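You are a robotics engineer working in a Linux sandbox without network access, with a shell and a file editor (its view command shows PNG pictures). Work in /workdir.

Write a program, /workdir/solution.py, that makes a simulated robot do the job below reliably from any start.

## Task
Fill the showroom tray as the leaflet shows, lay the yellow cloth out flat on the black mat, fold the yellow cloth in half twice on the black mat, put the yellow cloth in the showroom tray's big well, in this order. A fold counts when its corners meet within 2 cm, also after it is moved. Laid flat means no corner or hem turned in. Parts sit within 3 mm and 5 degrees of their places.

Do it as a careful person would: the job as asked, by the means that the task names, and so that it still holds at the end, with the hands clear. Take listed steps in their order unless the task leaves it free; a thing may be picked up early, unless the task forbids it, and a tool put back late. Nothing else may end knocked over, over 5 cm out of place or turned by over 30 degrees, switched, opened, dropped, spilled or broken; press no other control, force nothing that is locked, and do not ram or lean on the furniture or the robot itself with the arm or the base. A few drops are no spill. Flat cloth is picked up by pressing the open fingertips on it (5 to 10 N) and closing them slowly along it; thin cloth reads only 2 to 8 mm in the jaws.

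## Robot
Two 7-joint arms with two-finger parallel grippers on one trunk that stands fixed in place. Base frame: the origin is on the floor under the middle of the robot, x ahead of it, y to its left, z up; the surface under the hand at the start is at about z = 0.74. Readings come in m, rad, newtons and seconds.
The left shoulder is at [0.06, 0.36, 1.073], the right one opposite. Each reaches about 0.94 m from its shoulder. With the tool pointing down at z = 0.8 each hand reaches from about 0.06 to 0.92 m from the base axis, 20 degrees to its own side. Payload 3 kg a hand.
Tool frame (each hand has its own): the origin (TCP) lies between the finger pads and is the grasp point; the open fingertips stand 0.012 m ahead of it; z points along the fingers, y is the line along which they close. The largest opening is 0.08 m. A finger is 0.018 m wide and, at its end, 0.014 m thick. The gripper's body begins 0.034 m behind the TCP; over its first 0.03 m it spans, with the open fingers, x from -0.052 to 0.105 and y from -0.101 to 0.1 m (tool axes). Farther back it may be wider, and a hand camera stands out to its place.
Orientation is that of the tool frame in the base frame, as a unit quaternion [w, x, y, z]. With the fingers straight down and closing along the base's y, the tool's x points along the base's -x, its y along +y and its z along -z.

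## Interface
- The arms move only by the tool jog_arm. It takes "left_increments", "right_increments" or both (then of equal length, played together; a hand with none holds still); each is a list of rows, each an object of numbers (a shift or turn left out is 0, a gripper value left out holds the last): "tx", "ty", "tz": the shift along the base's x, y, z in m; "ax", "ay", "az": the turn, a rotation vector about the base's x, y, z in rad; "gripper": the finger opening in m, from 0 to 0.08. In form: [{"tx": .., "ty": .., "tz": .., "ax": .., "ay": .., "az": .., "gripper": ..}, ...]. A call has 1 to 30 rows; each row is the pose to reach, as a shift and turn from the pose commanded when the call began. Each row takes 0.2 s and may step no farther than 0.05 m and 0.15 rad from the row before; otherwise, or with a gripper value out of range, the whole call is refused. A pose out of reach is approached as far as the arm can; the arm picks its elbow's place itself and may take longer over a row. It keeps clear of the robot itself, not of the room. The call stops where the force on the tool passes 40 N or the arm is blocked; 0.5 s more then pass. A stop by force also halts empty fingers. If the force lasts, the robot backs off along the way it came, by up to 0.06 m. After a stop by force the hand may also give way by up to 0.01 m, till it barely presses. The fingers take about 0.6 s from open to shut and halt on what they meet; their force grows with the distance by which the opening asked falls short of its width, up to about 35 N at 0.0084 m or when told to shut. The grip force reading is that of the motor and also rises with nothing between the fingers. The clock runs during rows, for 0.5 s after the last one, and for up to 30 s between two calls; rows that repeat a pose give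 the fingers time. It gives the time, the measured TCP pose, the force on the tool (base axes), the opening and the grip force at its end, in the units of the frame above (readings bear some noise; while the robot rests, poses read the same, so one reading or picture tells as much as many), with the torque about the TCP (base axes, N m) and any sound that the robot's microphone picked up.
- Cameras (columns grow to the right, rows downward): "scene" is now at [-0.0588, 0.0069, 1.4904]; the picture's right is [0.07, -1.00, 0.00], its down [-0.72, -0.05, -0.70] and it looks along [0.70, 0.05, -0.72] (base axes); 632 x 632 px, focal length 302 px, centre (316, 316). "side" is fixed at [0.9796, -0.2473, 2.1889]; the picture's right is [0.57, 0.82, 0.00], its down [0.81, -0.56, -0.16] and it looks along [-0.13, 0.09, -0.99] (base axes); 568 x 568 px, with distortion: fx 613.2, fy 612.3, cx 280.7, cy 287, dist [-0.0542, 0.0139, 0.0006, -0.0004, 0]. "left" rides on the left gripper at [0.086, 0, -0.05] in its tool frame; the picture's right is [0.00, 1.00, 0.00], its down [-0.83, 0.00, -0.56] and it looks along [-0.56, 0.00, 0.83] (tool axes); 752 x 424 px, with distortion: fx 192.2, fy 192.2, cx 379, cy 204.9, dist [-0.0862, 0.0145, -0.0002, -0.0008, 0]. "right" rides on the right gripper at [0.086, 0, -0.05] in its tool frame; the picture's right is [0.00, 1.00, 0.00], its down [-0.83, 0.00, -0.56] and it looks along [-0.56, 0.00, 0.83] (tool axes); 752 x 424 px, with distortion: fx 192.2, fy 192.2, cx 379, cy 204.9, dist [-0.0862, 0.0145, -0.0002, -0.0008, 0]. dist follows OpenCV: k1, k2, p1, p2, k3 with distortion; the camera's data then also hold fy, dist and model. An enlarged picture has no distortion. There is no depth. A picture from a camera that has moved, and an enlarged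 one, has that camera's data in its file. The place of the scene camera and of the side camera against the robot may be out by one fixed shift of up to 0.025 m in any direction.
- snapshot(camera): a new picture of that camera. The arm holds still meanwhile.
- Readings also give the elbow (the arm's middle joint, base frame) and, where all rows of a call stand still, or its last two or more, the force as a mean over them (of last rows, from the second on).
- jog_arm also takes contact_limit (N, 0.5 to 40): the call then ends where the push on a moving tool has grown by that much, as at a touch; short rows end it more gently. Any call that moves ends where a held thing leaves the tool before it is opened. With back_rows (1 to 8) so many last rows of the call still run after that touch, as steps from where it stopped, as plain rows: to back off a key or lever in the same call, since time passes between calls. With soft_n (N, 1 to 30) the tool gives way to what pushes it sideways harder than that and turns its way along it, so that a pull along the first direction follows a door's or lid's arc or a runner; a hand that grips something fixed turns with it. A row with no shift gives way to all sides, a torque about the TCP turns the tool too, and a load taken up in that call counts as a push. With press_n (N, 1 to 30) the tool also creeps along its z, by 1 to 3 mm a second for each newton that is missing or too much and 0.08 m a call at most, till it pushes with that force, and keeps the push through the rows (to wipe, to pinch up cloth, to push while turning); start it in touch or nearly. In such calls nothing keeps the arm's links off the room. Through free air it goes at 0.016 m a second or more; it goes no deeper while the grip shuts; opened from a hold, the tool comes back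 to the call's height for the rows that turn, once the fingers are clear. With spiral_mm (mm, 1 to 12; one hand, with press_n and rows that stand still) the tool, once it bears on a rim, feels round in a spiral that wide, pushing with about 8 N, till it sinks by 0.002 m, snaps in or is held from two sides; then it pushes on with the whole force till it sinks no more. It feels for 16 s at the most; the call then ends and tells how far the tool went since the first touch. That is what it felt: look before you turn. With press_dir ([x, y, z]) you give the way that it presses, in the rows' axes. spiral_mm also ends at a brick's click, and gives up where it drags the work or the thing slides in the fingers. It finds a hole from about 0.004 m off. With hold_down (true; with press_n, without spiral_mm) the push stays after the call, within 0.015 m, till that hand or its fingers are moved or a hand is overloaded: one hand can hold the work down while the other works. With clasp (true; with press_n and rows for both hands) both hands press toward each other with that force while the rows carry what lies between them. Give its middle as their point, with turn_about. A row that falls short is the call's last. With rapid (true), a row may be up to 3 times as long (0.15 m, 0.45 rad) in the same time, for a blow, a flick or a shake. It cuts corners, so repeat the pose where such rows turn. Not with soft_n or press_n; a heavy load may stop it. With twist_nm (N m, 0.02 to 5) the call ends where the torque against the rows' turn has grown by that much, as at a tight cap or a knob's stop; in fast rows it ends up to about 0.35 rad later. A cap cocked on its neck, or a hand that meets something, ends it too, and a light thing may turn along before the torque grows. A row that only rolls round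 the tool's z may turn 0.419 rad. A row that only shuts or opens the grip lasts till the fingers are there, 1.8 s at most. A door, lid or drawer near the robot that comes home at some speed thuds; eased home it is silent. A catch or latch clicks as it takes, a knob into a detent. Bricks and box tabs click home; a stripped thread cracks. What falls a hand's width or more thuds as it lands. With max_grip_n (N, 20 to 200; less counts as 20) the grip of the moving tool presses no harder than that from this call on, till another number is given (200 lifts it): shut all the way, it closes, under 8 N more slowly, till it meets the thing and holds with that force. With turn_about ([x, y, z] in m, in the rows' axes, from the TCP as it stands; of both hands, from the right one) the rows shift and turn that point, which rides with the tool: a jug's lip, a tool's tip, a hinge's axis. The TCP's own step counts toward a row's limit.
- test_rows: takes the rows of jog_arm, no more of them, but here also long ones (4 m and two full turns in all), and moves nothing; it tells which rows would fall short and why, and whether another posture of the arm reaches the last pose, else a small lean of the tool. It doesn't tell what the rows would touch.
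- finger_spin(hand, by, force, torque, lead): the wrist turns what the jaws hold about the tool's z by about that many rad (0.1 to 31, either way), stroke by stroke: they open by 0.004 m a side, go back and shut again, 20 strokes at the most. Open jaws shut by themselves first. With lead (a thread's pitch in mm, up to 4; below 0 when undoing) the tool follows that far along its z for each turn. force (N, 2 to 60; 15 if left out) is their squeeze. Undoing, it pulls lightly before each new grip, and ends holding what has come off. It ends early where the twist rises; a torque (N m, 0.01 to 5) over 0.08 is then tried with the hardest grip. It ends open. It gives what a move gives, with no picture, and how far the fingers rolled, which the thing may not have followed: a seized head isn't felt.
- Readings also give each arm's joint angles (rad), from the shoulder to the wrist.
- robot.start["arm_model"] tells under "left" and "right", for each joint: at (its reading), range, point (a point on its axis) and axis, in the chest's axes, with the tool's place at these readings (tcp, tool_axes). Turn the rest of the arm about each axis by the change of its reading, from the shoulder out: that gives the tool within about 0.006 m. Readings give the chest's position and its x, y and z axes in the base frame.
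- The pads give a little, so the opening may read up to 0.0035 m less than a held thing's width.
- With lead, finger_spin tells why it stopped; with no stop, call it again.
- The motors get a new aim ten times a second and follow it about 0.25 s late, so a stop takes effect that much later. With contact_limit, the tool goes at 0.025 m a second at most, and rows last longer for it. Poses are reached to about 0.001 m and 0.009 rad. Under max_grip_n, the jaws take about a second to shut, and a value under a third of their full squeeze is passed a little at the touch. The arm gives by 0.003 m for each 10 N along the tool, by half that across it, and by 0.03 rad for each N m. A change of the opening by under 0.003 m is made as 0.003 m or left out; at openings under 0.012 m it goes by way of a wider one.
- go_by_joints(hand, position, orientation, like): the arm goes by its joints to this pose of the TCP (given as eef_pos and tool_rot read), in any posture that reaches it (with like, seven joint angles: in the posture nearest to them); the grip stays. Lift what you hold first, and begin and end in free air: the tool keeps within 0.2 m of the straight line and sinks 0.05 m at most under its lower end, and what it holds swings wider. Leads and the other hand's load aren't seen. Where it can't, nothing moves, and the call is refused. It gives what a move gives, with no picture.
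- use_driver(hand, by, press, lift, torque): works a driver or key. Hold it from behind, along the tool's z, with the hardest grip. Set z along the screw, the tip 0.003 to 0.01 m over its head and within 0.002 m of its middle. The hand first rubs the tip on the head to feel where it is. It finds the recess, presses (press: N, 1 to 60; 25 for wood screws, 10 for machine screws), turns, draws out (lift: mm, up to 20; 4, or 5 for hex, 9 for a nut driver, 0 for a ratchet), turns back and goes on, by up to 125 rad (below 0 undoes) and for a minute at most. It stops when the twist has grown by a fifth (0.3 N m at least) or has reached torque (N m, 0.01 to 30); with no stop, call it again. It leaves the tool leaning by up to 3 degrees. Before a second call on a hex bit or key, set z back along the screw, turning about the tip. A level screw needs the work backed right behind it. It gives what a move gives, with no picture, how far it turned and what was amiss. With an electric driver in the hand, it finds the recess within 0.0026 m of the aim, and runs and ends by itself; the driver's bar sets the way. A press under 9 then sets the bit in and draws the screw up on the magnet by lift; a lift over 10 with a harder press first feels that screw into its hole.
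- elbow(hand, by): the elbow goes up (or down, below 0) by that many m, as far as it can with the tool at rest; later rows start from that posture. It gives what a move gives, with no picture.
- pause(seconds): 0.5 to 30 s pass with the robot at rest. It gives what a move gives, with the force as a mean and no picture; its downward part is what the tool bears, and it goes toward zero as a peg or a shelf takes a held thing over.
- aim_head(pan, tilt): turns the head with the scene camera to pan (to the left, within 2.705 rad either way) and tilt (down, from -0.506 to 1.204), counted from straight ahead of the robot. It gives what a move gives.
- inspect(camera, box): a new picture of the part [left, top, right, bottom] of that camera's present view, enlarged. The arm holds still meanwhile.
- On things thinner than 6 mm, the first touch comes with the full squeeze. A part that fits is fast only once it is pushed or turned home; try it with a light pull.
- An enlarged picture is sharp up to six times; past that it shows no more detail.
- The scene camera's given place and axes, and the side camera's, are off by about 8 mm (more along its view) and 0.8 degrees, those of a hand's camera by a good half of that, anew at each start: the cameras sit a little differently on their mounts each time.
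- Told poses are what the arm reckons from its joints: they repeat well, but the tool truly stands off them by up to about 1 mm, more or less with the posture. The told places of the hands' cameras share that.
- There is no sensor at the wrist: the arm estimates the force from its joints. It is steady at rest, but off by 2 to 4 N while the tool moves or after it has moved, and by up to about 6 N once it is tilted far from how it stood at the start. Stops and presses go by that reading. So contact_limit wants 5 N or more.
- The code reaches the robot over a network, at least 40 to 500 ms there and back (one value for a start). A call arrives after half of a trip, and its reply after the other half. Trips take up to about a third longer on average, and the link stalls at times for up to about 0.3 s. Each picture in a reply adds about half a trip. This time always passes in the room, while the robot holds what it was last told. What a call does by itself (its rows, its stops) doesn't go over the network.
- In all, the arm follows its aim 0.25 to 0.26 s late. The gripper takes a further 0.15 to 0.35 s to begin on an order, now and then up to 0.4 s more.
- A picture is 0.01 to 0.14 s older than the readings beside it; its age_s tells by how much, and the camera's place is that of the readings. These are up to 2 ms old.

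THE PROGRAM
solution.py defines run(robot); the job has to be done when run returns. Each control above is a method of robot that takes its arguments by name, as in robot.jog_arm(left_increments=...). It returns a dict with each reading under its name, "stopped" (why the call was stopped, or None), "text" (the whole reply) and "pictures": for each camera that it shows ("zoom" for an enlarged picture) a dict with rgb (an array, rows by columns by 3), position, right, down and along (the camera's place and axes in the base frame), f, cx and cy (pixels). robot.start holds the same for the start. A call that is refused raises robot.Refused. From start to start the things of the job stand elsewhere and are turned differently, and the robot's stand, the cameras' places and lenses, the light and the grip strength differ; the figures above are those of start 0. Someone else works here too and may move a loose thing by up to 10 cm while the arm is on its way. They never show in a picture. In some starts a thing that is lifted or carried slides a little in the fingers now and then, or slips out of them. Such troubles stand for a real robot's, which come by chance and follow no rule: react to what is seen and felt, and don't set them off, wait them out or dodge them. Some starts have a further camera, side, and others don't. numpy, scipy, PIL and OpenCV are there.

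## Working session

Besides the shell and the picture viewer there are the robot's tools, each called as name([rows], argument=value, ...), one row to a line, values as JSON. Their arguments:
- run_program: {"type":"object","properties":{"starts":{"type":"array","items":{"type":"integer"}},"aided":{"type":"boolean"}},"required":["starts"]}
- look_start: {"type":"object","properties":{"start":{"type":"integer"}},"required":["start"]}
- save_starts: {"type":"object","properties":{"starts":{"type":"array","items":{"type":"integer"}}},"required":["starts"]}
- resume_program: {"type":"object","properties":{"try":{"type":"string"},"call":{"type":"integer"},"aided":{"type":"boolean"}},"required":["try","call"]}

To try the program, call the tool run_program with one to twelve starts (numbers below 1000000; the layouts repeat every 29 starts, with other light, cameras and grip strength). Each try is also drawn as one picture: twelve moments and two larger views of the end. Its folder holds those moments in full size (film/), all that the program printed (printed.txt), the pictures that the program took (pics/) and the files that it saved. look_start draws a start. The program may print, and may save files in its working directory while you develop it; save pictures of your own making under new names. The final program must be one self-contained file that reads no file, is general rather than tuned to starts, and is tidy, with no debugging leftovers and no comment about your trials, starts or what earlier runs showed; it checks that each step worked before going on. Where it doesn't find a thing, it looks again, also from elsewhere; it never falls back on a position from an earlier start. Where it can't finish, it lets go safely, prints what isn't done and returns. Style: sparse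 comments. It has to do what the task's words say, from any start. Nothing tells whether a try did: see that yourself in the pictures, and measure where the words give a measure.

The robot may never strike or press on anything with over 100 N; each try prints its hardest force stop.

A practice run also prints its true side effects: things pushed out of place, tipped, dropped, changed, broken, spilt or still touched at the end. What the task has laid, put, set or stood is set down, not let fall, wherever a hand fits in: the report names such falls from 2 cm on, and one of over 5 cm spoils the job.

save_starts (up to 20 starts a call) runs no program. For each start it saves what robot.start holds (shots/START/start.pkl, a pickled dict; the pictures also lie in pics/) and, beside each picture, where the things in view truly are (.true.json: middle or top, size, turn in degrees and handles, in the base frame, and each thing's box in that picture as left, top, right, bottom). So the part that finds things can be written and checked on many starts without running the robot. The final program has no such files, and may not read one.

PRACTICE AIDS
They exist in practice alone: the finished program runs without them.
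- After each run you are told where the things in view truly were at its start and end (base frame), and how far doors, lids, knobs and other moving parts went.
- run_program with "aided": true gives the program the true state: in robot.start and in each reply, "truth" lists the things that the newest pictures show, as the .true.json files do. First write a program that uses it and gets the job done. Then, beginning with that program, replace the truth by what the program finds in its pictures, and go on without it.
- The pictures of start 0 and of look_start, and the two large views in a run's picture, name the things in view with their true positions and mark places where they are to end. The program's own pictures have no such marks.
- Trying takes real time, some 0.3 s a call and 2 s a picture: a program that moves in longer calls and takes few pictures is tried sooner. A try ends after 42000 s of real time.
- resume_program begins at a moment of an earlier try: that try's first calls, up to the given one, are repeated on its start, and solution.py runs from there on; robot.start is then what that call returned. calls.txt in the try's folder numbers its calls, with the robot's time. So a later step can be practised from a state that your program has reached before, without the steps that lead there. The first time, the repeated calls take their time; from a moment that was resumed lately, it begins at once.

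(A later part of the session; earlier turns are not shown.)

```bash
cd /workdir && cat src/a_core.py src/f_main.py
```

```text
"""Fill the showroom tray, lay the cloth flat, fold it twice and put it in the big well."""
import collections
import copy
import itertools
import math

import cv2
import numpy as np
from scipy import ndimage, optimize
from scipy.spatial.transform import Rotation

UP = np.array([0.0, 0.0, 1.0])
TIP = 0.012


class Trouble(Exception):
    """A step failed and could not be made good."""


def norm(v):
    return float(np.linalg.norm(v))


def unit(v):
    return np.asarray(v, float) / max(norm(v), 1e-12)


def wrap(a, period=2 * math.pi):
    return (a + period / 2) % period - period / 2


def heading(v):
    return math.atan2(v[1], v[0])


def along(a):
    return np.array([math.cos(a), math.sin(a)])


def perp(v):
    return np.array([-v[1], v[0]])


def at(xy, z):
    return np.array([xy[0], xy[1], z], float)


def lattice(*axes):
    return np.array(list(itertools.product(*axes)), float)


def rot_z(a):
    c, s = math.cos(a), math.sin(a)
    return np.array([[c, -s, 0], [s, c, 0], [0, 0, 1.0]])


def rot_vec(v):
    return cv2.Rodrigues(np.asarray(v, float))[0]


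def tool_rot(angles):
    """Yaw of the camera side, pitch of the fingers toward that side, roll along the jaws."""
    euler = np.reshape(angles, (-1, 3)) * [1, -1, 1] + [0, 0, math.pi]
    return Rotation.from_euler('ZYX', euler).as_matrix().reshape(*np.shape(angles), 3)


def row_count(change, speed):
    return max(1, math.ceil(max(norm(change[:3]) / (0.2 * speed), np.abs(change[3:]).sum() / 0.135)))


def raised(pose, by):
    return pose + np.array([0, 0, by, 0, 0, 0])


def level(pose, z):
    return raised(pose, z - pose[2])


def tool_angles(rot, near_yaw):
    yaw = math.atan2(rot[1, 0], rot[0, 0])
    return np.array([near_yaw + wrap(yaw - near_yaw), math.asin(np.clip(rot[2, 0], -1, 1)),
                     math.atan2(-rot[2, 1], -rot[2, 2])])


# ---------------------------------------------------------------- arms

class Arm:
    def __init__(self, rig, name):
        self.rig, self.name = rig, name
        self.side = 1 if name == 'left' else -1
        model = rig.robot.start['arm_model'][name]
        points = np.array(model['point'])
        self.shoulder = points[0] + rig.robot.start['chest position']
        self.stretch = norm(points[3] - points[0]) + norm(points[4] - points[3])
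        tool_z = np.array(model['tool_axes'])[:, 2]
        hand = np.array(model['tcp']) - points[5]
        self.hand_length = abs(float(hand @ tool_z))
        self.hand_offset = math.sqrt(hand @ hand - self.hand_length ** 2)
        self.angles = np.array([self.side * math.pi, 0, 0])
        self.opening = 0.08

    def read(self, key):
        return self.rig.last[f'{self.name}_{key}']

    @property
    def pos(self):
        return np.array(self.read('eef_pos'))

    @property
    def rot(self):
        w, x, y, z = self.read('tool_rot')
        return Rotation.from_quat([x, y, z, w]).as_matrix()

    @property
    def width(self):
        return self.read('grip_width')

    @property
    def pose(self):
        return np.r_[self.pos, self.angles]

    @property
    def lost(self):
        """Whether the last move ended because the held thing left this hand."""
        reason = self.rig.last['stopped'] or ''
        return 'left the tool' in reason and f'{self.name} hand' in reason

    def azimuth(self, p):
        out = np.asarray(p)[..., :2] - self.shoulder[:2]
        return np.arctan2(out[..., 1], out[..., 0])

    def wrist(self, poses):
        axis = tool_rot(poses[..., 3:])[..., 2]
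        back = poses[..., :3] - self.hand_length * axis
        out = back - self.shoulder
        out = out - (out * axis).sum(-1, keepdims=True) * axis
        return back - self.hand_offset * out / np.linalg.norm(out, axis=-1, keepdims=True)

    def slack(self, poses):
        """Reach to spare at these poses (position and angles), in m; below 0 also past the wrist's range."""
        poses = np.asarray(poses, float)
        turn = self.side * (poses[..., 3] - self.azimuth(poses))
        spare = self.stretch - np.linalg.norm(self.wrist(poses) - self.shoulder, axis=-1)
        return np.where((turn < -0.35) | (turn > 5.0), -1.0, spare)

    def unwrap(self, poses):
        """The same poses, their yaws turned into the wrist's range."""
        poses = np.array(poses, float)
        azimuth = self.azimuth(poses)
        poses[..., 3] = azimuth + self.side * ((self.side * (poses[..., 3] - azimuth) + 0.8) % (2 * math.pi) - 0.8)
        return poses

    def settle(self, pose):
        """Go to a pose in free air by the joints, into the plain elbow-up posture."""
        p, angles, azimuth = pose[:3], pose[3:], self.azimuth(pose)
        x, y, z, w = Rotation.from_matrix(tool_rot(angles)).as_quat()
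        like = [-self.side * azimuth, 0.6, 0, 1.6, 0, 1.0, self.side * (angles[0] - azimuth) - math.pi]
        reply = self.rig.robot.go_by_joints(hand=self.name, position=[float(v) for v in p],
                                            orientation=[w, x, y, z], like=[float(v) for v in like])
        self.angles = np.array(angles, float)
        self.rig.note(reply)

    def go(self, *stops, **options):
        return self.rig.go({self: stops}, **options)

    def grip(self, opening, rows=3, **options):
        self.opening = opening
        return self.rig.jog({self: [{'gripper': opening}] * rows}, **options)


class Rig:
    def __init__(self, robot):
        self.robot = robot
        self.last = robot.start
        self.left, self.right = Arm(self, 'left'), Arm(self, 'right')
        self.arms = (self.left, self.right)
        self.note(robot.start)
        self.head = Camera(self, 'scene')
        for arm in self.arms:
            arm.camera = Camera(self, arm.name, arm)

    def note(self, reply):
        self.last = reply
        for arm in self.arms:
            arm.angles = tool_angles(arm.rot, arm.angles[0])
        return reply

    def other(self, arm):
        return self.left if arm is self.right else self.right

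    def jog(self, rows, **options):
        return self.note(self.robot.jog_arm(**{f'{a.name}_increments': r for a, r in rows.items()}, **options))

    def pause(self, seconds):
        self.note(self.robot.pause(seconds=seconds))

    def go(self, stops, speed=0.22, opening=None, **options):
        """Move each arm through its poses, in step with the other; tell whether they got there."""
        path = {arm: [arm.pose] for arm in stops}
        for ends in zip(*stops.values()):
            count = max(row_count(end - path[arm][-1], speed) for arm, end in zip(stops, ends))
            for arm, end in zip(stops, ends):
                path[arm] += list(np.linspace(path[arm][-1], end, count + 1)[1:])
        total = len(next(iter(path.values()))) - 1
        done = 0
        while done < total:
            count = min(30, total - done)
            while any(abs(path[a][done + k][3] - path[a][done][3]) > 2.6 for a in path for k in range(count + 1)):
                count -= 1
            rows = {arm: self.rows(arm, path[arm][done:done + count + 1], opening) for arm in path}
            reply = self.jog(rows, **options)
            if reply['stopped'] or 'out of reach' in reply['text']:
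                return False
            done += count
        return True

    @staticmethod
    def rows(arm, poses, opening):
        p0, r0 = arm.pos, arm.rot
        shift_lag = poses[0][:3] - p0
        turn_lag = Rotation.from_matrix(tool_rot(poses[0][3:]) @ r0.T).as_rotvec()
        if opening is not None:
            arm.opening = opening
        rows = []
        for k, pose in enumerate(poses[1:], 1):
            caught = min(1.0, k * 0.004 / max(norm(shift_lag), 1e-9), k * 0.01 / max(norm(turn_lag), 1e-9))
            shift = pose[:3] - p0 - (1 - caught) * shift_lag
            turn = Rotation.from_matrix(tool_rot(pose[3:]) @ r0.T @ rot_vec((caught - 1) * turn_lag)).as_rotvec()
            row = dict(zip(('tx', 'ty', 'tz', 'ax', 'ay', 'az'), map(float, np.r_[shift, turn])))
            if opening is not None:
                row['gripper'] = float(opening)
            rows.append(row)
        return rows


# ---------------------------------------------------------------- cameras

class View:
    """One picture; its camera's told place is corrected by that camera's mount error."""

    def __init__(self, data, camera):
        self.rgb, self.camera = data['rgb'], camera
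        self.told_pos = np.array(data['position'], float)
        u, _, vt = np.linalg.svd(np.array([data['right'], data['down'], data['along']], float).T)
        self.told_rot = u @ vt
        self.focal = np.array([data['f'], data.get('fy', data['f'])])
        self.centre = np.array([data['cx'], data['cy']]) - 0.5
        self.dist = np.array(data['dist'], float) if 'dist' in data else None
        self.size = np.array(self.rgb.shape[1::-1])
        self.hands = {arm.name: (arm.pos, arm.rot, arm.width) for arm in camera.rig.arms}
        self.tints = {}

    def pose(self):
        mount = self.camera.mount
        return self.told_pos + self.told_rot @ mount[:3], self.told_rot @ rot_vec(mount[3:])

    @property
    def eye(self):
        return self.pose()[0]

    def project(self, points):
        pos, rot = self.pose()
        q = (np.asarray(points, float) - pos) @ rot
        xy = q[..., :2] / np.maximum(q[..., 2:], 1e-3)
        if self.dist is not None:
            k1, k2, p1, p2, k3 = self.dist
            x, y = xy[..., 0], xy[..., 1]
            r2 = x * x + y * y
            k = 1 + r2 * (k1 + r2 * (k2 + r2 * k3))
            xy = np.stack([x * k + 2 * p1 * x * y + p2 * (r2 + 2 * x * x),
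                           y * k + p1 * (r2 + 2 * y * y) + 2 * p2 * x * y], -1)
        return xy * self.focal + self.centre

    def rays(self, pixels):
        pixels = np.asarray(pixels, float)
        xy = ((pixels - self.centre) / self.focal).reshape(-1, 1, 2)
        if self.dist is not None:
            xy = cv2.undistortPointsIter(xy, np.eye(3), self.dist, None, None,
                                         (cv2.TERM_CRITERIA_COUNT, 30, 0))
        return (np.c_[xy.reshape(-1, 2), np.ones(len(xy))] @ self.pose()[1].T).reshape(*pixels.shape[:-1], 3)

    def on_plane(self, pixels, z):
        pos, rays = self.eye, self.rays(pixels)
        return pos + rays * (z - pos[2]) / rays[..., 2:]

    def sees(self, pixels, margin=0):
        return np.all((pixels >= margin) & (pixels <= self.size - 1 - margin), -1)


class Camera:
    def __init__(self, rig, name, arm=None):
        self.rig, self.name, self.arm = rig, name, arm
        self.mount = np.zeros(6)
        self.gain = np.ones(3)
        pictures = rig.robot.start['pictures']
        self.whole = View(pictures[name], self) if name in pictures else None

    def snap(self):
        self.whole = View(self.rig.robot.snapshot(camera=self.name)['pictures'][self.name], self)
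        return self.whole

    def expected(self):
        """The last whole view, moved to where the camera is now."""
        view = copy.copy(self.whole or self.snap())
        if self.arm:
            pos, rot, _ = view.hands[self.name]
            turn = self.arm.rot @ rot.T
            view.told_pos, view.told_rot = self.arm.pos + turn @ (view.told_pos - pos), turn @ view.told_rot
        return view

    def zoom(self, points):
        """An enlarged picture that holds these points."""
        view = self.expected()
        pixels = np.clip(view.project(np.reshape(points, (-1, 3))), 0, view.size)
        half = np.maximum(np.ptp(pixels, axis=0) / 2, view.size / 14)
        middle = np.clip((pixels.max(0) + pixels.min(0)) / 2, view.size / 14, view.size * 13 / 14)
        box = np.r_[np.maximum(middle - half, 0), np.minimum(middle + half, view.size)]
        reply = self.rig.robot.inspect(camera=self.name, box=[int(v) for v in box])
        return View(reply['pictures']['zoom'], self)


def cube(centre, half):
    return np.asarray(centre) + np.array(list(itertools.product((-1, 1), repeat=3))) * half


# ---------------------------------------------------------------- the job

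def fill_tray(room):
    room.find_tray()
    room.find_leaflet()
    missing = room.survey(STOCK)
    if missing:
        raise Trouble('not all parts were found')
    room.calibrate()
    room.find_mat()
    Filler(room).fill()
```

```bash
cd /workdir && cat src/c_room.py
```

```text
# ---------------------------------------------------------------- what is where, and ways through it

STOCK = [(PACK, colour) for colour in ORDER] + [(WATCH, colour) for colour in ORDER] + \
    [(CHARGER, 'blue')] * 4 + [(BOTTLE, 'sky')]
LENS_PLACE = np.array([0.086, 0, -0.05])
LENS_AXIS = np.array([-0.56, 0, 0.83])
LEAFLET_END, WALL = 0.45, -0.32


def walls(centre, half, radius, height):
    points = skin((*half, 0), radius)
    return np.unique(points[rim_distance(points[:, :2], half, radius) > -0.001], axis=0) + at(centre, height)


TRAY_SKIN = np.concatenate([lattice(np.linspace(-0.087, 0.25, 21), np.linspace(-0.168, 0.088, 16), [0]),
                            walls((0, 0), (0.087, 0.089), 0, 0.02), walls(RINGS[4], (0.017, 0.017), 0.017, 0.013),
                            *(walls(slot, (0.014, 0.022), 0, 0.013) for slot in SLOTS.values())])

# low and high corners of the boxes that make up one half of the hand, in its own frame
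BODY = np.array([[[-0.052, 0, -0.126], [0.034, 0.101, -0.034]], [[0, 0, -0.086], [0.105, 0.028, -0.034]],
                 [[-0.058, 0, -0.24], [0.058, 0.058, -0.105]]])
FINGER = np.array([[[-0.009, 0, -0.002], [0.009, 0.015, TIP]], [[-0.0105, 0, -0.016], [0.0105, 0.02, -0.002]],
                   [[-0.0105, 0, -0.034], [0.0105, 0.028, -0.016]]])
BODY_CORNERS = np.concatenate([lattice(box[:, 0], box[1, 1] * np.array([-1, 1]), box[:, 2]) for box in BODY])


def box_gap(points, low, high):
    gaps = [np.maximum(low[k] - points[..., k], points[..., k] - high[k]) for k in range(3)]
    return np.maximum(np.maximum(gaps[0], gaps[1]), gaps[2])


class Room:
    def __init__(self, rig):
        self.rig = rig
        self.table = 0.74
        self.tray = self.leaflet = self.mat = None
        self.parts = []

    # -- free space

    def off_mat(self, xy):
        return rim_distance((xy - self.mat.pos[:2]) @ self.mat.rot[:2, :2], MAT.half, 0)

    def off_tray(self, xy):
        return rim_distance((xy - self.tray.pos[:2]) @ self.tray.rot[:2, :2] - PLATE_MIDDLE, PLATE_HALF, 0)

    def floor(self, xy):
        return self.table + TRAY_FLOOR * (self.off_tray(xy) < 0)

    def clearance(self, points):
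        """How far these points keep from the table, and from the leaflet and the wall by the tray."""
        gap = points[..., 2] - self.table - 0.002
        if self.leaflet:
            foot, normal = self.leaflet
            side = points[..., 1] - foot[1]
            gap = np.min([gap, np.maximum((points - foot) @ normal, side - LEAFLET_END), side - WALL], axis=0)
        return gap

    def gaps(self, arm, poses, opening, parts, load=None):
        """For each pose, how far the hand and its load keep from each of the parts, and (None) from the rest."""
        poses = np.asarray(poses, float).reshape(-1, 6)
        rots, wrist = tool_rot(poses[:, 3:]), arm.wrist(poses)
        corners = poses[:, None, :3] + BODY_CORNERS @ rots.transpose(0, 2, 1)
        rest = np.minimum(self.clearance(corners).min(1), self.clearance(wrist) - 0.07) - 0.005
        skins = {part: part.world(part.kind.skin) for part in parts}
        skins[None] = self.tray.world(TRAY_SKIN) if self.tray else np.zeros((1, 3))
        low, high = poses[:, :3].min(0) - [0.25, 0.25, 0.12], poses[:, :3].max(0) + 0.25
        gaps = {}
        for owner, points in skins.items():
            points = points[((points > low) & (points < high)).all(1)]
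            local = ((points - poses[:, None, :3]) @ rots).astype(np.float32)
            gap = np.linalg.norm(points[::4] - wrist[:, None], axis=-1).min(1, initial=1) - 0.07
            if load:
                gap = np.minimum(gap, box_gap((local - load.pos) @ load.rot, -load.kind.half, load.kind.half).min(1, initial=1))
            local[..., 1] = np.abs(local[..., 1])
            for box in np.r_[BODY, FINGER + [0, opening / 2, 0]].astype(np.float32):
                wide = 0.003 * bool(owner and owner.kind.tall and box[0, 2] < -0.05)
                gap = np.minimum(gap, box_gap(local, *box).min(1, initial=1) - wide)
            gaps[owner] = gap
        gaps[None] = np.minimum(gaps[None], rest)
        return gaps

    def gap(self, arm, poses, opening, parts=None, load=None):
        apart = np.linalg.norm(np.reshape(poses, (-1, 6))[:, :2] - self.rig.other(arm).pos[:2], axis=1) - 0.24
        return np.min([apart, *self.gaps(arm, poses, opening, self.parts if parts is None else parts, load).values()], axis=0)

    def route(self, arm, start, end, heights, *shape):
        """Stops from over the start to over the end, at the first of these heights that has a free way."""
        vias = lattice(np.arange(0.55, 0.9, 0.05), (start[1] + end[1]) / 2 + np.arange(-0.25, 0.26, 0.05), [0])[:, :2]
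        detour = np.linalg.norm(vias - start[:2], axis=1) + np.linalg.norm(vias - end[:2], axis=1)
        for z in heights:
            a, b = level(start, z), level(end, z)
            ways = [[a, b]]
            for via in vias[np.argsort(detour)][:25]:
                ways += [[a, np.r_[via, z, (a[3:] + b[3:]) / 2], b], [a, np.r_[via, a[2:]], np.r_[via, b[2:]], b]]
            needed = min(0.008, self.gap(arm, [a, b], *shape).min() - 0.001)
            spare = min(0.008, arm.slack([a, b]).min() - 0.002)
            if needed < 0.001:
                continue
            for way in ways:
                poses = np.concatenate([np.linspace(p, q, 1 + row_count(q - p, 0.05)) for p, q in zip(way, way[1:])])
                if arm.slack(poses).min() >= spare and all(self.gap(arm, some, *shape).min() >= needed
                                                           for some in (poses[::5], poses)):
                    return way
        return None

    def travel(self, arm, end, opening=None):
        """Take the empty hand over everything to this pose."""
        self.untwist(arm)
        z = max(min(arm.pos[2], end[2]), self.table + 0.11)
        way = self.route(arm, arm.pose, end, (z, z + 0.05, z + 0.1), opening or arm.opening)
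        if way is None:
            return False
        if arm.pos[2] < way[0][2] - 0.002:
            if not arm.go(way[0]):
                return False
        return arm.go(*way[1:-1], *([way[-1]] if end[2] < way[-1][2] - 0.002 else []), end, opening=opening)

    def untwist(self, arm):
        """Bring a shoulder or wrist that has wound itself up back into the plain posture."""
        joints = arm.read('joint angles')
        if abs(joints[2]) > 1.2 or abs(joints[4]) > 1.6 or arm.angles[1] > 1:
            high = level(arm.pose, max(arm.pos[2], self.table + 0.24))
            arm.go(high)
            high[:2], high[4:] = arm.shoulder[:2] + 0.62 * along(arm.azimuth(high)), 0
            try:
                arm.settle(high)
            except self.rig.robot.Refused:
                pass

    def berth(self, arm):
        return np.array([0.6, 0.55 if arm.side > 0 else self.tray.pos[1] - 0.06, self.table + 0.24])

    def park(self, arm):
        end = np.r_[self.berth(arm), 0, 0, 0]
        end[3] = arm.azimuth(end) + arm.side * np.clip(arm.side * (arm.angles[0] - arm.azimuth(arm.pos)), 0, 4.5)
        if norm(arm.pos - end[:3]) > 0.02:
            self.travel(arm, end)

    # -- looking

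    def aim(self, arm, target, eyes, opening=None, yaws=np.arange(24) * math.pi / 12):
        """Put the hand's camera at the first of these places from which it can face the target."""
        for eye in eyes:
            angles = lattice(yaws, (0, 0.2, 0.4, 0.6, 0.75), [0])
            rots = tool_rot(angles)
            poses = arm.unwrap(np.c_[eye - rots @ LENS_PLACE, angles])
            off = np.arccos(np.clip(rots @ LENS_AXIS @ unit(target - eye), -1, 1))
            good = (off < 0.3) & (arm.slack(poses) > 0.012) & (poses[:, 2] > self.table + 0.1) & \
                (self.gap(arm, poses, 0.08) > 0.008)
            cost = np.where(good, off + 0.15 * np.abs(poses[:, 3] - arm.angles[0]), np.inf)
            if good.any() and self.travel(arm, poses[np.argmin(cost)], opening):
                return True
        return False

    def look_down(self, arm, spot, half, height=0.3):
        target = at(spot, self.table)
        back = at(unit(arm.shoulder[:2] - target[:2]), 0)
        if self.aim(arm, target, [target + height * UP + back * d for d in (0, 0.05, 0.1, 0.18, 0.26)], opening=0.08):
            return [arm.camera.zoom(cube(target, [half, half, 0]))]
        return []

    def find_tray(self):
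        """Find the tray, and from several sides of it the right camera's mount error."""
        rig, arm = self.rig, self.rig.right
        balance(rig.head.whole or rig.head.snap())
        self.park(rig.left)
        for spot in ((0.74, -0.33), (0.72, -0.15), (0.6, -0.4), (0.7, 0.05)):
            self.aim(arm, at(spot, self.table), [at(spot, self.table + 0.32) - [0.1, 0, 0]])
            balance(arm.camera.snap())
            self.tray = find_tray(arm.camera.whole, self.table, tray_kind(FLOORS.values()))
            if self.tray:
                break
        else:
            raise Trouble('the tray was not found')
        self.tray.pos[2] = self.table + TRAY_FLOOR
        self.leaflet = self.tray.world([0.255, 0, 0]), self.tray.rot @ [-0.9, 0, 0.44]
        views = [arm.camera.whole]
        self.tray.pos[2] = self.touch(arm, self.tray.world([0, -0.02, 0]), self.tray.yaw - math.pi / 2)
        self.table = self.tray.pos[2] - TRAY_FLOOR
        row = self.tray.world(at((POCKETS['red'] + POCKETS['green']) / 2, 0))
        for turn, out in ((0, 0.03), (-1, 0.12), (-2, 0.12), (-2, -0.01), (-3, 0.1)):
            yaw = self.tray.yaw + turn * math.pi / 2
            eye = row + at(out * along(yaw), 0.18)
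            if self.aim(arm, row, [eye - [back, 0, 0] for back in (0, 0.02, 0.05)], yaws=yaw + np.array([0, -0.3, 0.3])):
                views.append(arm.camera.zoom(self.tray.world(np.concatenate([e[0] for e in FLOORS.values()])) +
                                             cube([0, 0, 0], 0.012)[:, None]))
        fit([self.tray], views, cameras=[arm.camera], reaches=(0.012, 0.012, 0.008, 0.005, 0.003, 0.002, 0.001, 0.001))
        if self.tray.support < 0.7:
            raise Trouble('the tray could not be measured')

    def follow_tray(self, riders):
        """Measure the tray again; if it has slid, the riders go along with it."""
        arm, old = self.rig.right, copy.copy(self.tray)
        covered = {part.colour for part in self.parts if part.kind is WATCH and self.off_tray(part.pos[:2]) < 0}
        seen = copy.copy(old)
        seen.kind = tray_kind([PLATE] + [FLOORS[colour] for colour in ORDER if colour not in covered])
        views = self.look_down(arm, old.world(at(PLATE_MIDDLE, 0))[:2], 0.18)
        fit([seen], views, self.parts, reaches=(0.012, 0.008, 0.005, 0.003, 0.002, 0.001))
        if seen.support < 0.5:
            seen = find_tray(arm.camera.snap(), self.table, seen.kind)
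            if seen is None:
                raise Trouble('the tray was lost from sight')
            seen.pos[2] = old.pos[2]
            fit([seen], views, reaches=(0.005, 0.003, 0.002, 0.001))
        note('tray', seen, old)
        if np.linalg.norm(seen.world(PLATE[0]) - old.world(PLATE[0]), axis=1).max() > 0.0015:
            for thing in [self.tray, *riders]:
                thing.pos, thing.rot = seen.world((thing.pos - old.pos) @ old.rot), seen.rot @ old.rot.T @ thing.rot

    def touch(self, arm, spot, yaw):
        """The height of the surface at this spot, by feel."""
        pose = arm.unwrap(np.r_[spot + (TIP + 0.035) * UP, yaw, 0, 0])
        self.travel(arm, pose, 0.04)
        arm.go(raised(pose, -0.027), speed=0.025, contact_limit=6)
        for _ in range(3):
            before = arm.pos[2]
            arm.grip(0.04, rows=6, press_n=6)
            if before - arm.pos[2] < 0.002:
                break
        height = arm.pos[2] - TIP
        arm.go(raised(pose, 0.05), opening=0.08)
        return height

    def find_leaflet(self):
        arm, views = self.rig.right, []
        for side in (-0.1, 0.02, -0.04, 0.1):
            if self.aim(arm, self.tray.world([0.1, side, 0]), [self.tray.world([0.1, side, 0.28])],
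                        yaws=self.tray.yaw + np.array([-1.3, 1.3])):
                views.append(arm.camera.snap())
            found = len(views) > 1 and find_leaflet(views[-2:], self.tray, self.table)
            if found:
                self.leaflet = found
                return

    def survey(self, wanted, near=()):
        """Find the wanted parts afresh: near these places, then beside the tray, then all over the table."""
        origin = self.tray.pos[:2]
        rounds = [[xy + side for xy in near for side in ((0.04, 0.03), (-0.04, -0.03))],
                  origin + [(0.17, 0.17), (0.15, 0.32), (0.05, 0.34), (-0.05, 0.33), (-0.03, 0.17)],
                  origin + [(0.07, 0.2), (0, 0), (0.17, -0.02), (0.07, -0.12), (0, 0.46), (0.18, 0.44), (0.1, 0.6)]]
        wanted, views, spots = list(wanted), [], []
        for stops in rounds:
            for spot in stops:
                views += self.look_over(spot)
                spots.append(spot)
            for kind, colour in dict.fromkeys(wanted * bool(views)):
                box = np.min(spots, axis=0) - 0.13, np.max(spots, axis=0) + 0.13
                for part in find_parts(kind, colour, views, self.floor, box, self.parts, wanted.count((kind, colour))):
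                    if part.fallen or part.support < 0.55 or \
                            sum(view.sees(view.project(part.world(kind.skin))).all() for view in views) < 1 + kind.tall:
                        views += self.look_over(part.pos[:2] + [0.02, 0]) + self.look_over(part.pos[:2] - [0.03, 0.03])
                        box = part.pos[:2] - 0.03, part.pos[:2] + 0.03
                        part = next(iter(find_parts(kind, colour, views[-2:], self.floor, box, self.parts)), None)
                    if part:
                        if part.fallen and kind is PACK:
                            label_up(views, part)
                        self.parts.append(part)
                        wanted.remove((kind, colour))
            if not wanted:
                break
        for part in self.parts:
            seen = copy.copy(part)
            fit([seen], views, [other for other in self.parts if other is not part], reaches=(0.003, 0.002, 0.001))
            if seen.support > 0.5 and not part.placed:
                part.pos, part.rot = seen.pos, seen.rot
        return wanted

    def look_over(self, spot):
        """A view from above, by the right hand where it gets there."""
        for arm in self.rig.arms[::-1]:
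            if norm(spot - arm.shoulder[:2]) < 0.93:
                self.park(self.rig.other(arm))
                views = self.look_down(arm, spot, 0.11)
                if views:
                    return views
        return []

    def calibrate(self):
        """Find the mount errors of the head's and the left hand's cameras from the parts."""
        rig = self.rig
        middle = np.mean([part.pos for part in self.parts], axis=0)
        self.park(rig.right)
        calibrate(rig.head, [rig.head.zoom([part.pos + cube([0, 0, 0], 0.04) for part in self.parts])],
                  self.parts, self.floor)
        views = []
        target = at(middle[:2] + [-0.02, 0.06], self.table)
        for offset in ((-0.1, 0.1, 0.24), (0.02, 0.2, 0.22), (0, 0.04, 0.26)):
            back = at(unit(rig.left.shoulder[:2] - target[:2]), 0)
            if self.aim(rig.left, target, [target + offset + back * d for d in (0, 0.04, 0.08, 0.14)]):
                if not views:
                    balance(rig.left.camera.snap())
                views.append(rig.left.camera.zoom(cube(target, [0.12, 0.12, 0])))
        if views:
            calibrate(rig.left.camera, views, self.parts, self.floor)
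        self.park(rig.left)

    def find_mat(self):
        rig, area = self.rig, self.tray.world([0.1, 0.57, -TRAY_FLOOR])
        self.mat = find_mat([rig.head.zoom(cube(area, [0.3, 0.35, 0]))], self.tray, self.table)
        if self.mat is None and self.look_down(rig.left, area[:2], 0.3):
            self.mat = find_mat([rig.left.camera.snap()], self.tray, self.table)
        if self.mat is None:
            raise Trouble('the mat was not found')
```

```bash
cd /workdir && cat src/d_tray.py
```

```text
# ---------------------------------------------------------------- filling the tray

PITCHES = np.array([0, 0.2, 0.35, 0.5, 0.65, 0.8])
IN_HAND = np.array([0.003, 0.0003, 0.003, 0.005, 0.01, 0.005])
FEELERS = 0.001 * np.array([(0, 0), (2.2, 0), (-2.2, 0), (0, 1.8), (0, -1.8), (4.4, 0), (-4.4, 0)])


def turns_of(kind):
    return np.arange(24) * math.pi / 12 if kind.round else np.arange(4) * math.pi / 2


def span(kind, turn):
    """Width between the jaws when the hand is turned by this against the thing."""
    core = kind.half[:2] - kind.radius
    return 0.019 if kind is BOTTLE else round(2 * (kind.radius + core @ np.abs(along(turn))[::-1]), 4)


def hold_poses(arm, kind, pos, yaw):
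    """Hand poses for an upright thing, by turn and pitch; low things are held clear of the pockets' rims."""
    turn, pitch = np.meshgrid(turns_of(kind), PITCHES, indexing='ij')
    if kind.tall:
        ahead, rise = 0 * pitch, kind.half[2] - (0.012 if kind is PACK else 0.007) + 0 * pitch
    else:
        ahead = 0.006 * pitch * np.cos(pitch) - TIP * np.sin(pitch)
        rise = kind.rim + 0.0008 - kind.half[2] + 0.009 * np.sin(pitch) + TIP * np.cos(pitch)
    yaw = yaw + turn
    return arm.unwrap(np.stack([pos[0] + ahead * np.cos(yaw), pos[1] + ahead * np.sin(yaw), pos[2] + rise,
                                yaw, pitch, 0 * yaw], -1))


def mismatch(part, goal):
    """Distance and turn of a part against its place."""
    period = {PACK: math.pi, WATCH: 2 * math.pi}.get(part.kind, 1e-9)
    return norm(part.pos - goal.pos), abs(wrap(part.yaw - goal.yaw, period))


def failures(failed, arm, poses):
    """How often this arm has already failed at about these poses."""
    return sum(np.linalg.norm((poses - pose) * [1, 1, 1, 0.03, 0.03, 0], axis=-1) < 0.012
               for other, pose in failed if other is arm)


class Holds:
    """The ways in which a hand may hold a part at one place: their merits, and the loose parts in their way."""

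    def __init__(self, room, arm, part, place, skew, margin, failed):
        self.arm, self.part, self.place, self.skew = arm, part, place, skew
        self.poses = poses = hold_poses(arm, part.kind, place.pos, place.yaw + skew)
        self.openings = np.array([span(part.kind, turn + skew) + margin for turn in turns_of(part.kind)])
        gaps = {}
        for opening in set(self.openings):
            rows = self.openings == opening
            for owner, gap in room.gaps(arm, poses[rows], opening, [p for p in room.parts if p is not part]).items():
                gaps.setdefault(owner, np.zeros(poses.shape[:2]))[rows] = gap.reshape(-1, len(PITCHES))
        slack = np.minimum(arm.slack(poses), arm.slack(raised(poses, 0.09)))
        slack[np.linalg.norm(poses[..., :2] - room.berth(room.rig.other(arm))[:2], axis=-1) < 0.26] = -1
        blocked = np.array([gap <= 0.002 for gap in gaps.values()])
        loose = np.array([owner is not None and not owner.placed for owner in gaps])
        nearest = np.where(blocked, 0.008, list(gaps.values())).min(0, initial=0.008)
        merit = nearest + 0.3 * np.minimum(slack, 0.03) - 0.006 * PITCHES
        merit -= 0.4 * failures(failed, arm, poses)
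        self.merit = np.where((slack > 0.004) & ~blocked[~loose].any(0), merit, -np.inf)
        self.owners, self.blocked = [owner for owner, free in zip(gaps, loose) if free], np.moveaxis(blocked[loose], 0, -1)

    def ways(self, put=None):
        """The best hold for each set of blockers, best first; with put, holds that serve at both places."""
        merit, blocked = self.merit[:, None], self.blocked[:, None]
        if put:
            index = np.arange(len(merit))
            alike = (index[:, None] - index) % {PACK: 2, WATCH: 4}.get(self.part.kind, 1) == 0
            swing = np.abs(self.poses[:, None, :, 3] - put.poses[..., 3])
            merit = np.where(alike[..., None], merit + put.merit - 0.001 * swing, -np.inf)
            blocked = blocked | put.blocked
        merit, ways = merit - blocked.sum(-1), {}
        for i, j, p in zip(*np.unravel_index(np.argsort(-merit, axis=None)[:np.isfinite(merit).sum()], merit.shape)):
            crowd = tuple(itertools.compress(self.owners, blocked[i, j, p]))
            if crowd not in ways:
                hands = [(self.arm, holds.poses[k, p], holds.openings[k]) for holds, k in ((self, i), (put, j)) if holds]
                width = span(self.part.kind, turns_of(self.part.kind)[i])
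                ways[crowd] = Move(merit[i, j, p], crowd, hands, self.arm, self.part, width, self.skew, put and put.place)
            if not crowd:
                break
        return list(ways.values())

    def free(self, put=None):
        return next((move for move in self.ways(put) if not move.crowd), None)


Move = collections.namedtuple('Move', 'merit crowd hands arm part width skew goal')


class Filler:
    def __init__(self, room):
        self.room, self.rig = room, room.rig
        tray = room.tray

        def place(kind, colour, xy):
            return Thing(kind, colour, tray.world(at(xy, kind.half[2])), tray.yaw - math.pi / 2)

        self.steps = [[place(CHARGER, 'blue', ring) for ring in RINGS[:4]],
                      [place(WATCH, colour, POCKETS[colour]) for colour in ORDER],
                      [place(PACK, colour, SLOTS[colour]) for colour in ORDER],
                      [place(BOTTLE, 'sky', RINGS[4])]]
        self.yard = cv2.convexHull(np.array([part.pos[:2] for part in room.parts], np.float32))
        self.failed, self.checked = [], None

    # -- planning

    def final(self, place):
        return any(place in step for step in self.steps)

    def holds(self, arm, part, place=None, skew=0):
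        return Holds(self.room, arm, part, place or part, skew, 0.006 if self.final(place) else 0.011, self.failed)

    def grips(self, part):
        """The holds of both hands; askew to the part's sides only where no square one reaches it."""
        for size in (0, 0.2, 0.4, 0.6) * (not part.fallen):
            found = [self.holds(arm, part, skew=skew) for arm in self.rig.arms[::-1] for skew in {size, -size}]
            found = [holds for holds in found if np.isfinite(holds.merit).any()]
            if found or part.kind.round:
                return found
        return []

    def spots(self, part):
        """Free places, the best first: the big well for tall parts, else roomy ones on the table."""
        room, height = self.room, part.kind.half[2]
        low, high = self.yard.min((0, 1)), self.yard.max((0, 1))
        spots = [at(xy, room.table + height) for xy in
                 itertools.product(np.arange(low[0], high[0], 0.02), np.arange(low[1], high[1], 0.02))
                 if cv2.pointPolygonTest(self.yard, tuple(map(float, xy)), True) > 0.01 and room.off_mat(xy) > 0.005]
        spots += list(room.tray.world(lattice((-0.055, 0), (-0.055, 0, 0.055), [height])))
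        others = [other for other in room.parts if other is not part]

        def merit(spot):
            far = [(norm((other.pos - spot)[:2]), other) for other in others]
            if min(d for d, _ in far) < 0.048 or norm(spot - part.pos) < 0.005:
                return -1
            clash = [d for d, other in far if not other.placed and other.kind.tall != part.kind.tall]
            return min(clash + [0.14]) + 0.3 * min(0.08, *(d for d, _ in far)) - 0.03 * norm(spot - part.pos) + \
                0.2 * (part.kind.tall and self.in_well(spot))

        return sorted((spot for spot in spots if merit(spot) > 0), key=merit, reverse=True)

    def in_well(self, pos):
        return np.abs((pos - self.room.tray.pos) @ self.room.tray.rot)[:2].max() < 0.085

    def aside(self, part, put=None, spared=()):
        """A move to a free spot, clear of the spared hand poses, from which the right hand gets the part (to put)."""
        right = self.rig.right
        yaws = [0.0] if part.kind.round else np.arange(0, math.pi * (1 + (part.kind is WATCH)), math.pi / 6)
        for take in self.grips(part):
            moves, tried = [], set()
            for rank, spot in enumerate(self.spots(part) if take.free() else []):
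                for place in (Thing(part.kind, part.colour, spot, yaw) for yaw in yaws):
                    if any(self.room.gaps(hand, pose, opening, [place])[place][0] < 0.006
                           for hand, pose, opening in spared):
                        continue
                    move = take.free(self.holds(take.arm, part, place, take.skew))
                    then = move and next(iter(self.holds(right, part, place).ways(put)), None)
                    if then and not (put and then.crowd):
                        moves.append(move._replace(merit=move.merit + max(then.merit, -0.01) - 0.0002 * rank))
                        tried.add(rank)
                if len(tried) >= (1 if self.in_well(spot) else 5):
                    break
            if moves:
                return max(moves, key=lambda move: move.merit)
        return None

    def clear(self, move, spared=(), depth=0):
        """A move that takes away one of the parts that block this one."""
        spared = [*spared, *move.hands]
        found = next(filter(None, (self.aside(blocker, spared=spared) for blocker in move.crowd)), None)
        if found or depth > 1:
            return found
        ways = [way for blocker in move.crowd for take in self.grips(blocker) for way in take.ways()
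                if way.crowd and move.part not in way.crowd]
        ways = sorted(ways, key=lambda way: -way.merit)[:3]
        return next(filter(None, (self.clear(way, spared, depth + 1) for way in ways)), None)

    def raising(self, part):
        """A move that stands a fallen part up; else one that lays it handier, or clears the way to it."""
        room, kind, top = self.room, part.kind, part.rot[:, 2]
        width = span(kind, QUARTER * (abs(part.rot[2, 0]) < 0.7))
        grip = at(part.pos + top * (kind.half[2] - 0.01), max(part.pos[2], room.floor(part.pos[:2]) + 0.017))
        others, spots, blocked = [other for other in room.parts if other is not part], self.spots(part), []
        holds = [(0, -0.35, QUARTER), (0, -0.2, QUARTER)] + [(flip, p, 0) for p in (0, 0.3, 0.55) for flip in (math.pi, 0)]
        for (flip, pitch, rise), arm in itertools.product(holds, self.rig.arms[::-1]):
            start, opening = arm.unwrap(np.r_[grip, heading(top) + flip, pitch, 0]), width + 0.011
            gaps = room.gaps(arm, start, opening, others)
            crowd = tuple(other for other in others if gaps[other][0] < 0.002)
            if min(arm.slack([start, raised(start, 0.09)])) < 0.004 or gaps[None][0] < 0.001 or \
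                    failures(self.failed, arm, start) > 1:
                continue
            move = Move(0, crowd, [(arm, start, opening)], arm, part, width, 0, None)
            blocked += [move] * bool(crowd)
            for spot, turn in itertools.product(spots * (not crowd), (0, 0.5, -0.3, 1.0)):
                yaw = arm.azimuth(spot) + arm.side * turn + (0 if rise else math.pi - flip)
                swing = tool_rot([yaw, pitch + rise, 0]) @ tool_rot(start[3:]).T
                goal = Thing(kind, part.colour, spot).rest(swing @ part.rot, room.floor(spot[:2]))
                end = arm.unwrap(np.r_[goal.pos + swing @ (grip - part.pos), yaw, pitch + rise, 0])
                roomy = rise or not self.in_well(spot) and all(norm(other.pos - spot) > 0.075 for other in others)
                if roomy and arm.slack(end) > 0.03 and not failures(self.failed, arm, end) and \
                        room.gap(arm, end, opening, others)[0] > 0.003:
                    move = move._replace(hands=[move.hands[0], (arm, end, opening)], goal=goal)
                    if self.carriage(move, start):
                        return move
        return next(filter(None, map(self.clear, blocked)), None)

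    def plan(self, goals):
        right, options = self.rig.right, []
        for part in self.room.parts:
            goal = next((goal for goal in goals if (goal.kind, goal.colour) == (part.kind, part.colour)), None)
            if goal and not part.placed and not part.fallen and (part.button_known or part.kind is not WATCH):
                put = self.holds(right, part, goal)
                options += [(way.merit, way, None) for way in self.holds(right, part).ways(put)]
                options += [(way.merit - 1.1 - 0.3 * (way.arm is not right), way, put) for take in self.grips(part)
                            for way in take.ways()]
                options += [(way.merit - 3, way, None) for way in put.ways() if way.crowd]
        for _, way, put in sorted(options, key=lambda option: -option[0])[:25]:
            move = self.clear(way) if way.crowd else self.aside(way.part, put) if put else way
            if move:
                return move
        moves = (self.aside(part) for part in self.room.parts
                 if part.kind.tall and not part.placed and not self.in_well(part.pos))
        return next((move for move in moves if move and self.in_well(move.goal.pos)), None)

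    # -- looking

    def close_view(self, arm, part):
        return arm.camera.zoom(part.world(cube([0, 0, 0], part.kind.half + 0.012)))

    def read_button(self, watch):
        """Turn the watch head's frame so that its button is on the +x side."""
        room, arm = self.room, self.rig.right
        room.park(self.rig.left)
        sights = sorted(((side, swing) for side in (0, math.pi) for swing in (0, 0.5, -0.5)),
                        key=lambda s: abs(s[1]) + 0.5 * math.cos(watch.yaw + sum(s) - arm.azimuth(watch.pos)))
        for side, swing in sights:
            eye = watch.pos + at(0.15 * along(watch.yaw + side + swing), 0.17)
            line = np.linspace(watch.pos, eye, 40)[:20]
            if any(box_gap((line - part.pos) @ part.rot, -part.kind.half, part.kind.half).min() < 0.01
                   for part in room.parts if part.kind.tall):
                continue
            if not room.aim(arm, watch.pos, [eye]):
                continue
            view, seen = self.close_view(arm, watch), copy.copy(watch)
            others = [part for part in room.parts if part is not watch]
            fit([seen], [view], others, reaches=(0.005, 0.003, 0.002, 0.001, 0.001))
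            if seen.support < 0.4:
                return False
            side = button_side(view, seen, others)
            if side:
                watch.rot, watch.button_known = seen.rot @ rot_z(math.pi * (side < 0)), True
                return True
        return True

    def strays(self, arm):
        """The loose parts that the hand's camera should show, but that are no longer where they were."""
        room, view, gone = self.room, arm.camera.snap(), []
        for part in room.parts:
            others = [other for other in room.parts if other is not part]
            pixels = view.project(part.world(part.kind.skin))
            if part.placed or norm(part.pos - view.eye) > 0.3 or not view.sees(pixels, 5).all() or \
                    sample(hidden_mask(view, part, others), pixels).mean() > 0.25:
                continue
            for close in (False, True):
                seen = copy.copy(part)
                fit([seen], [self.close_view(arm, part) if close else view], others, reaches=(0.004, 0.002, 0.001))
                if seen.support > 0.2 and norm(seen.pos - part.pos) < 0.006:
                    break
            else:
                gone.append(part)
        return gone

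    def refind(self, parts):
        room = self.room
        room.parts = [part for part in room.parts if part not in parts]
        missing = room.survey([(part.kind, part.colour) for part in parts], [part.pos[:2] for part in parts])
        if missing:
            raise Trouble('not found: ' + ', '.join(str(Thing(kind, colour, UP)) for kind, colour in missing))

    # -- moving

    def carriage(self, move, start):
        """The lowest free way for the part, held at this pose, to its goal."""
        room, part, load = self.room, move.part, copy.copy(move.part)
        rot = tool_rot(start[3:])
        load.pos, load.rot = (part.pos - start[:3]) @ rot, rot.T @ part.rot
        _, end, opening = move.hands[1]
        heights = room.table + end[2] - room.floor(move.goal.pos[:2]) + np.array([0.02, 0.028, 0.037, 0.048, 0.07, 0.1])
        return room.route(move.arm, start, end, heights, opening, [other for other in room.parts if other is not part], load)

    def take(self, move):
        """Grip the part; tell the way to its goal if that worked."""
        room, arm, part = self.room, move.arm, move.part
        _, pose, opening = move.hands[0]
        way = self.carriage(move, pose)
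        if not way or not room.travel(arm, level(pose, room.table + 0.105), opening):
            note('no way', bool(way))
            self.failed += [(arm, pose), (arm, move.hands[1][1])][:2 - bool(way)]
            return None
        gone = [] if self.checked is part else self.strays(arm)
        before, others = copy.copy(part), [other for other in room.parts if other is not part]
        fit([part], [self.close_view(arm, part)], others, reaches=(0.006, 0.004, 0.002, 0.001, 0.001))
        self.checked = part if gone else None
        if part.support < 0.35 or gone:
            note('gone', *gone, part.support)
            self.refind(set(gone) | ({part} if part.support < 0.35 else set()))
            return None
        turn = part.rot @ before.rot.T
        if norm(part.pos - before.pos) > 0.003 or abs(heading(turn[:, 0])) > 0.1:
            note('moved', part.pos - before.pos)
            return None
        pose = np.r_[part.pos + turn @ (pose[:3] - before.pos), pose[3] + heading(turn[:, 0]), pose[4:]]
        if arm.go(level(pose, arm.pos[2] - 0.004), pose, speed=0.05, contact_limit=8):
            arm.grip(0.0, rows=1, max_grip_n=25)
            if move.width - 0.005 < arm.width < opening - 0.008:
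                return [level(pose, way[0][2]), *way[1:]]
            note('bad grip', arm.width)
        self.let_go(arm, opening)
        self.failed.append((arm, pose))
        self.refind([part])
        return None

    def let_go(self, arm, opening):
        arm.grip(opening, rows=3)
        for _ in range(3):
            if arm.go(raised(arm.pose, 0.02), level(arm.pose, max(self.room.table + 0.115, arm.pos[2] + 0.03)), speed=0.12):
                break

    def lower(self, arm, part, goal):
        """Bring the held part down into its place; tell how often it met a rim first, or None if it stays on it."""
        seen, pose = copy.copy(part), arm.pose
        fit([seen], [self.close_view(arm, part)], play=IN_HAND, frame=arm.rot,
            reaches=(0.008, 0.006, 0.004, 0.002, 0.001, 0.001))
        note('in hand', part, seen, arm)
        slide = (seen.pos - part.pos) * (seen.support > 0.35)
        slide = slide * ramp(np.array([norm(slide[:2])] * 2 + [abs(slide[2])]), 0.0012, 0.0025)
        offset = (part.pos + slide - arm.pos) @ arm.rot * [1, 0, 1]
        for misses, feeler in enumerate(FEELERS if self.final(goal) else FEELERS[:1]):
            pose[:3] = goal.pos - tool_rot(pose[3:]) @ offset + rot_z(pose[3]) @ at(feeler, 0)
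            above = raised(pose, part.kind.rim + 0.003)
            if misses:
                arm.go(level(arm.pose, max(arm.pos[2] + 0.002, above[2])), speed=0.03)
            if arm.go(level(pose, max(arm.pos[2] - 0.003, above[2])), above, speed=0.05, contact_limit=8):
                arm.go(pose, speed=0.012, contact_limit=6)
            note('lowered', part, arm.pos - pose[:3], arm.read('ft_force'))
            if arm.lost or arm.pos[2] - pose[2] < 0.55 * part.kind.rim or not self.final(goal):
                return misses
        return None

    def carry(self, arm, part, way):
        """Take the held part along this way; tell whether it got there."""
        width, offset, turn = arm.width, (part.pos - arm.pos) @ arm.rot, arm.rot.T @ part.rot
        arrived = arm.go(way[0], speed=0.05) and arm.go(*way[1:], speed=0.06 if part.kind.tall else 0.11)
        part.pos, part.rot, part.sunk = arm.pos + arm.rot @ offset, arm.rot @ turn, 0.0
        if not arrived and not arm.lost and arm.width > width - 0.005:
            arm.go(raised(arm.pose, self.room.table + part.kind.half[2] - part.pos[2]), speed=0.03, contact_limit=7)
        return arrived and arm.width > width - 0.005

    def follow_tray(self, measured=None):
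        riders = [part for part in self.room.parts if part is not measured and self.room.off_tray(part.pos[:2]) < 0]
        self.room.follow_tray(riders + [goal for step in self.steps for goal in step])

    def make(self, move):
        room, arm, part, goal = self.room, move.arm, move.part, move.goal
        way = self.take(move)
        if not way:
            return
        origin, opening, misses = copy.copy(part), max(arm.width + 0.008, move.hands[1][2]), None
        for place, stops in ((goal, way), (origin, way[::-1])):
            if not self.carry(arm, part, stops):
                note('carry failed', part, arm.width, self.rig.last['stopped'])
                self.failed += [(arm, move.hands[1][1])] * (not arm.lost)
                self.let_go(arm, move.hands[0][2])
                self.refind([part])
                return
            before = arm.pos
            misses = self.lower(arm, part, place)
            if misses is not None:
                break
            part.pos = part.pos + arm.pos - before
        self.let_go(arm, opening)
        part.pos, part.rot = place.pos.copy(), place.rot @ rot_z(move.skew / 2)
        part.sunk = (room.tray.pos[2] + part.kind.rim + 0.001) * self.final(place)
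        fit([part], [self.close_view(arm, part)], room.parts, reaches=(0.006, 0.005, 0.003, 0.002, 0.001, 0.001))
        note('set down', part, place, mismatch(part, place))
        if self.final(goal) and (misses or mismatch(part, goal)[0] > 0.002):
            self.follow_tray(part)
        off, turned = mismatch(part, goal)
        if part.support < 0.3:
            self.refind([part])
        elif self.final(goal) and off < 0.0027 and turned < 0.075:
            part.placed = goal

    def unseated(self):
        """The placed parts that a look from above no longer shows in their places."""
        room, gone = self.room, []
        self.follow_tray()
        views = [view for spot in ((0.17, -0.04), (0, -0.12))
                 for view in room.look_down(self.rig.right, room.tray.world(at(spot, 0))[:2], 0.14, 0.26)]
        for part in room.parts:
            seen = copy.copy(part)
            fit([seen], views, [other for other in room.parts if other is not part], reaches=(0.004, 0.002, 0.001))
            note('check', seen, part.placed)
            if seen.support < 0.25 or mismatch(seen, part.placed)[0] > 0.004:
                gone.append(part)
        return gone

    def next_move(self, goals):
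        fallen = [part for part in self.room.parts if part.fallen]
        if fallen:
            move = next(filter(None, map(self.raising, fallen)), None) or self.plan(goals)
        elif goals[0].kind is WATCH:
            watches = [part for part in self.room.parts if part.kind is WATCH and not part.placed]
            if not any(watch.button_known for watch in watches):
                lost = [watch for watch in watches if not self.read_button(watch)]
                if lost:
                    return self.refind(lost)
            move = self.plan(goals) or self.aside(watches[0])
        else:
            move = self.plan(goals)
        if move is None:
            raise Trouble(f'no way to get at the {goals[0]}')
        return move

    def fill(self):
        for _ in range(40):
            filled = [part.placed for part in self.room.parts]
            goals = next(filter(None, ([goal for goal in step if goal not in filled] for step in self.steps)), None)
            if not goals:
                gone = self.unseated()
                if not gone:
                    return
                self.refind(gone)
                continue
            move = self.next_move(goals)
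            if move:
                self.room.park(self.rig.other(move.arm))
                note('move', move)
                self.make(move)
        raise Trouble('the tray is not filled')
```

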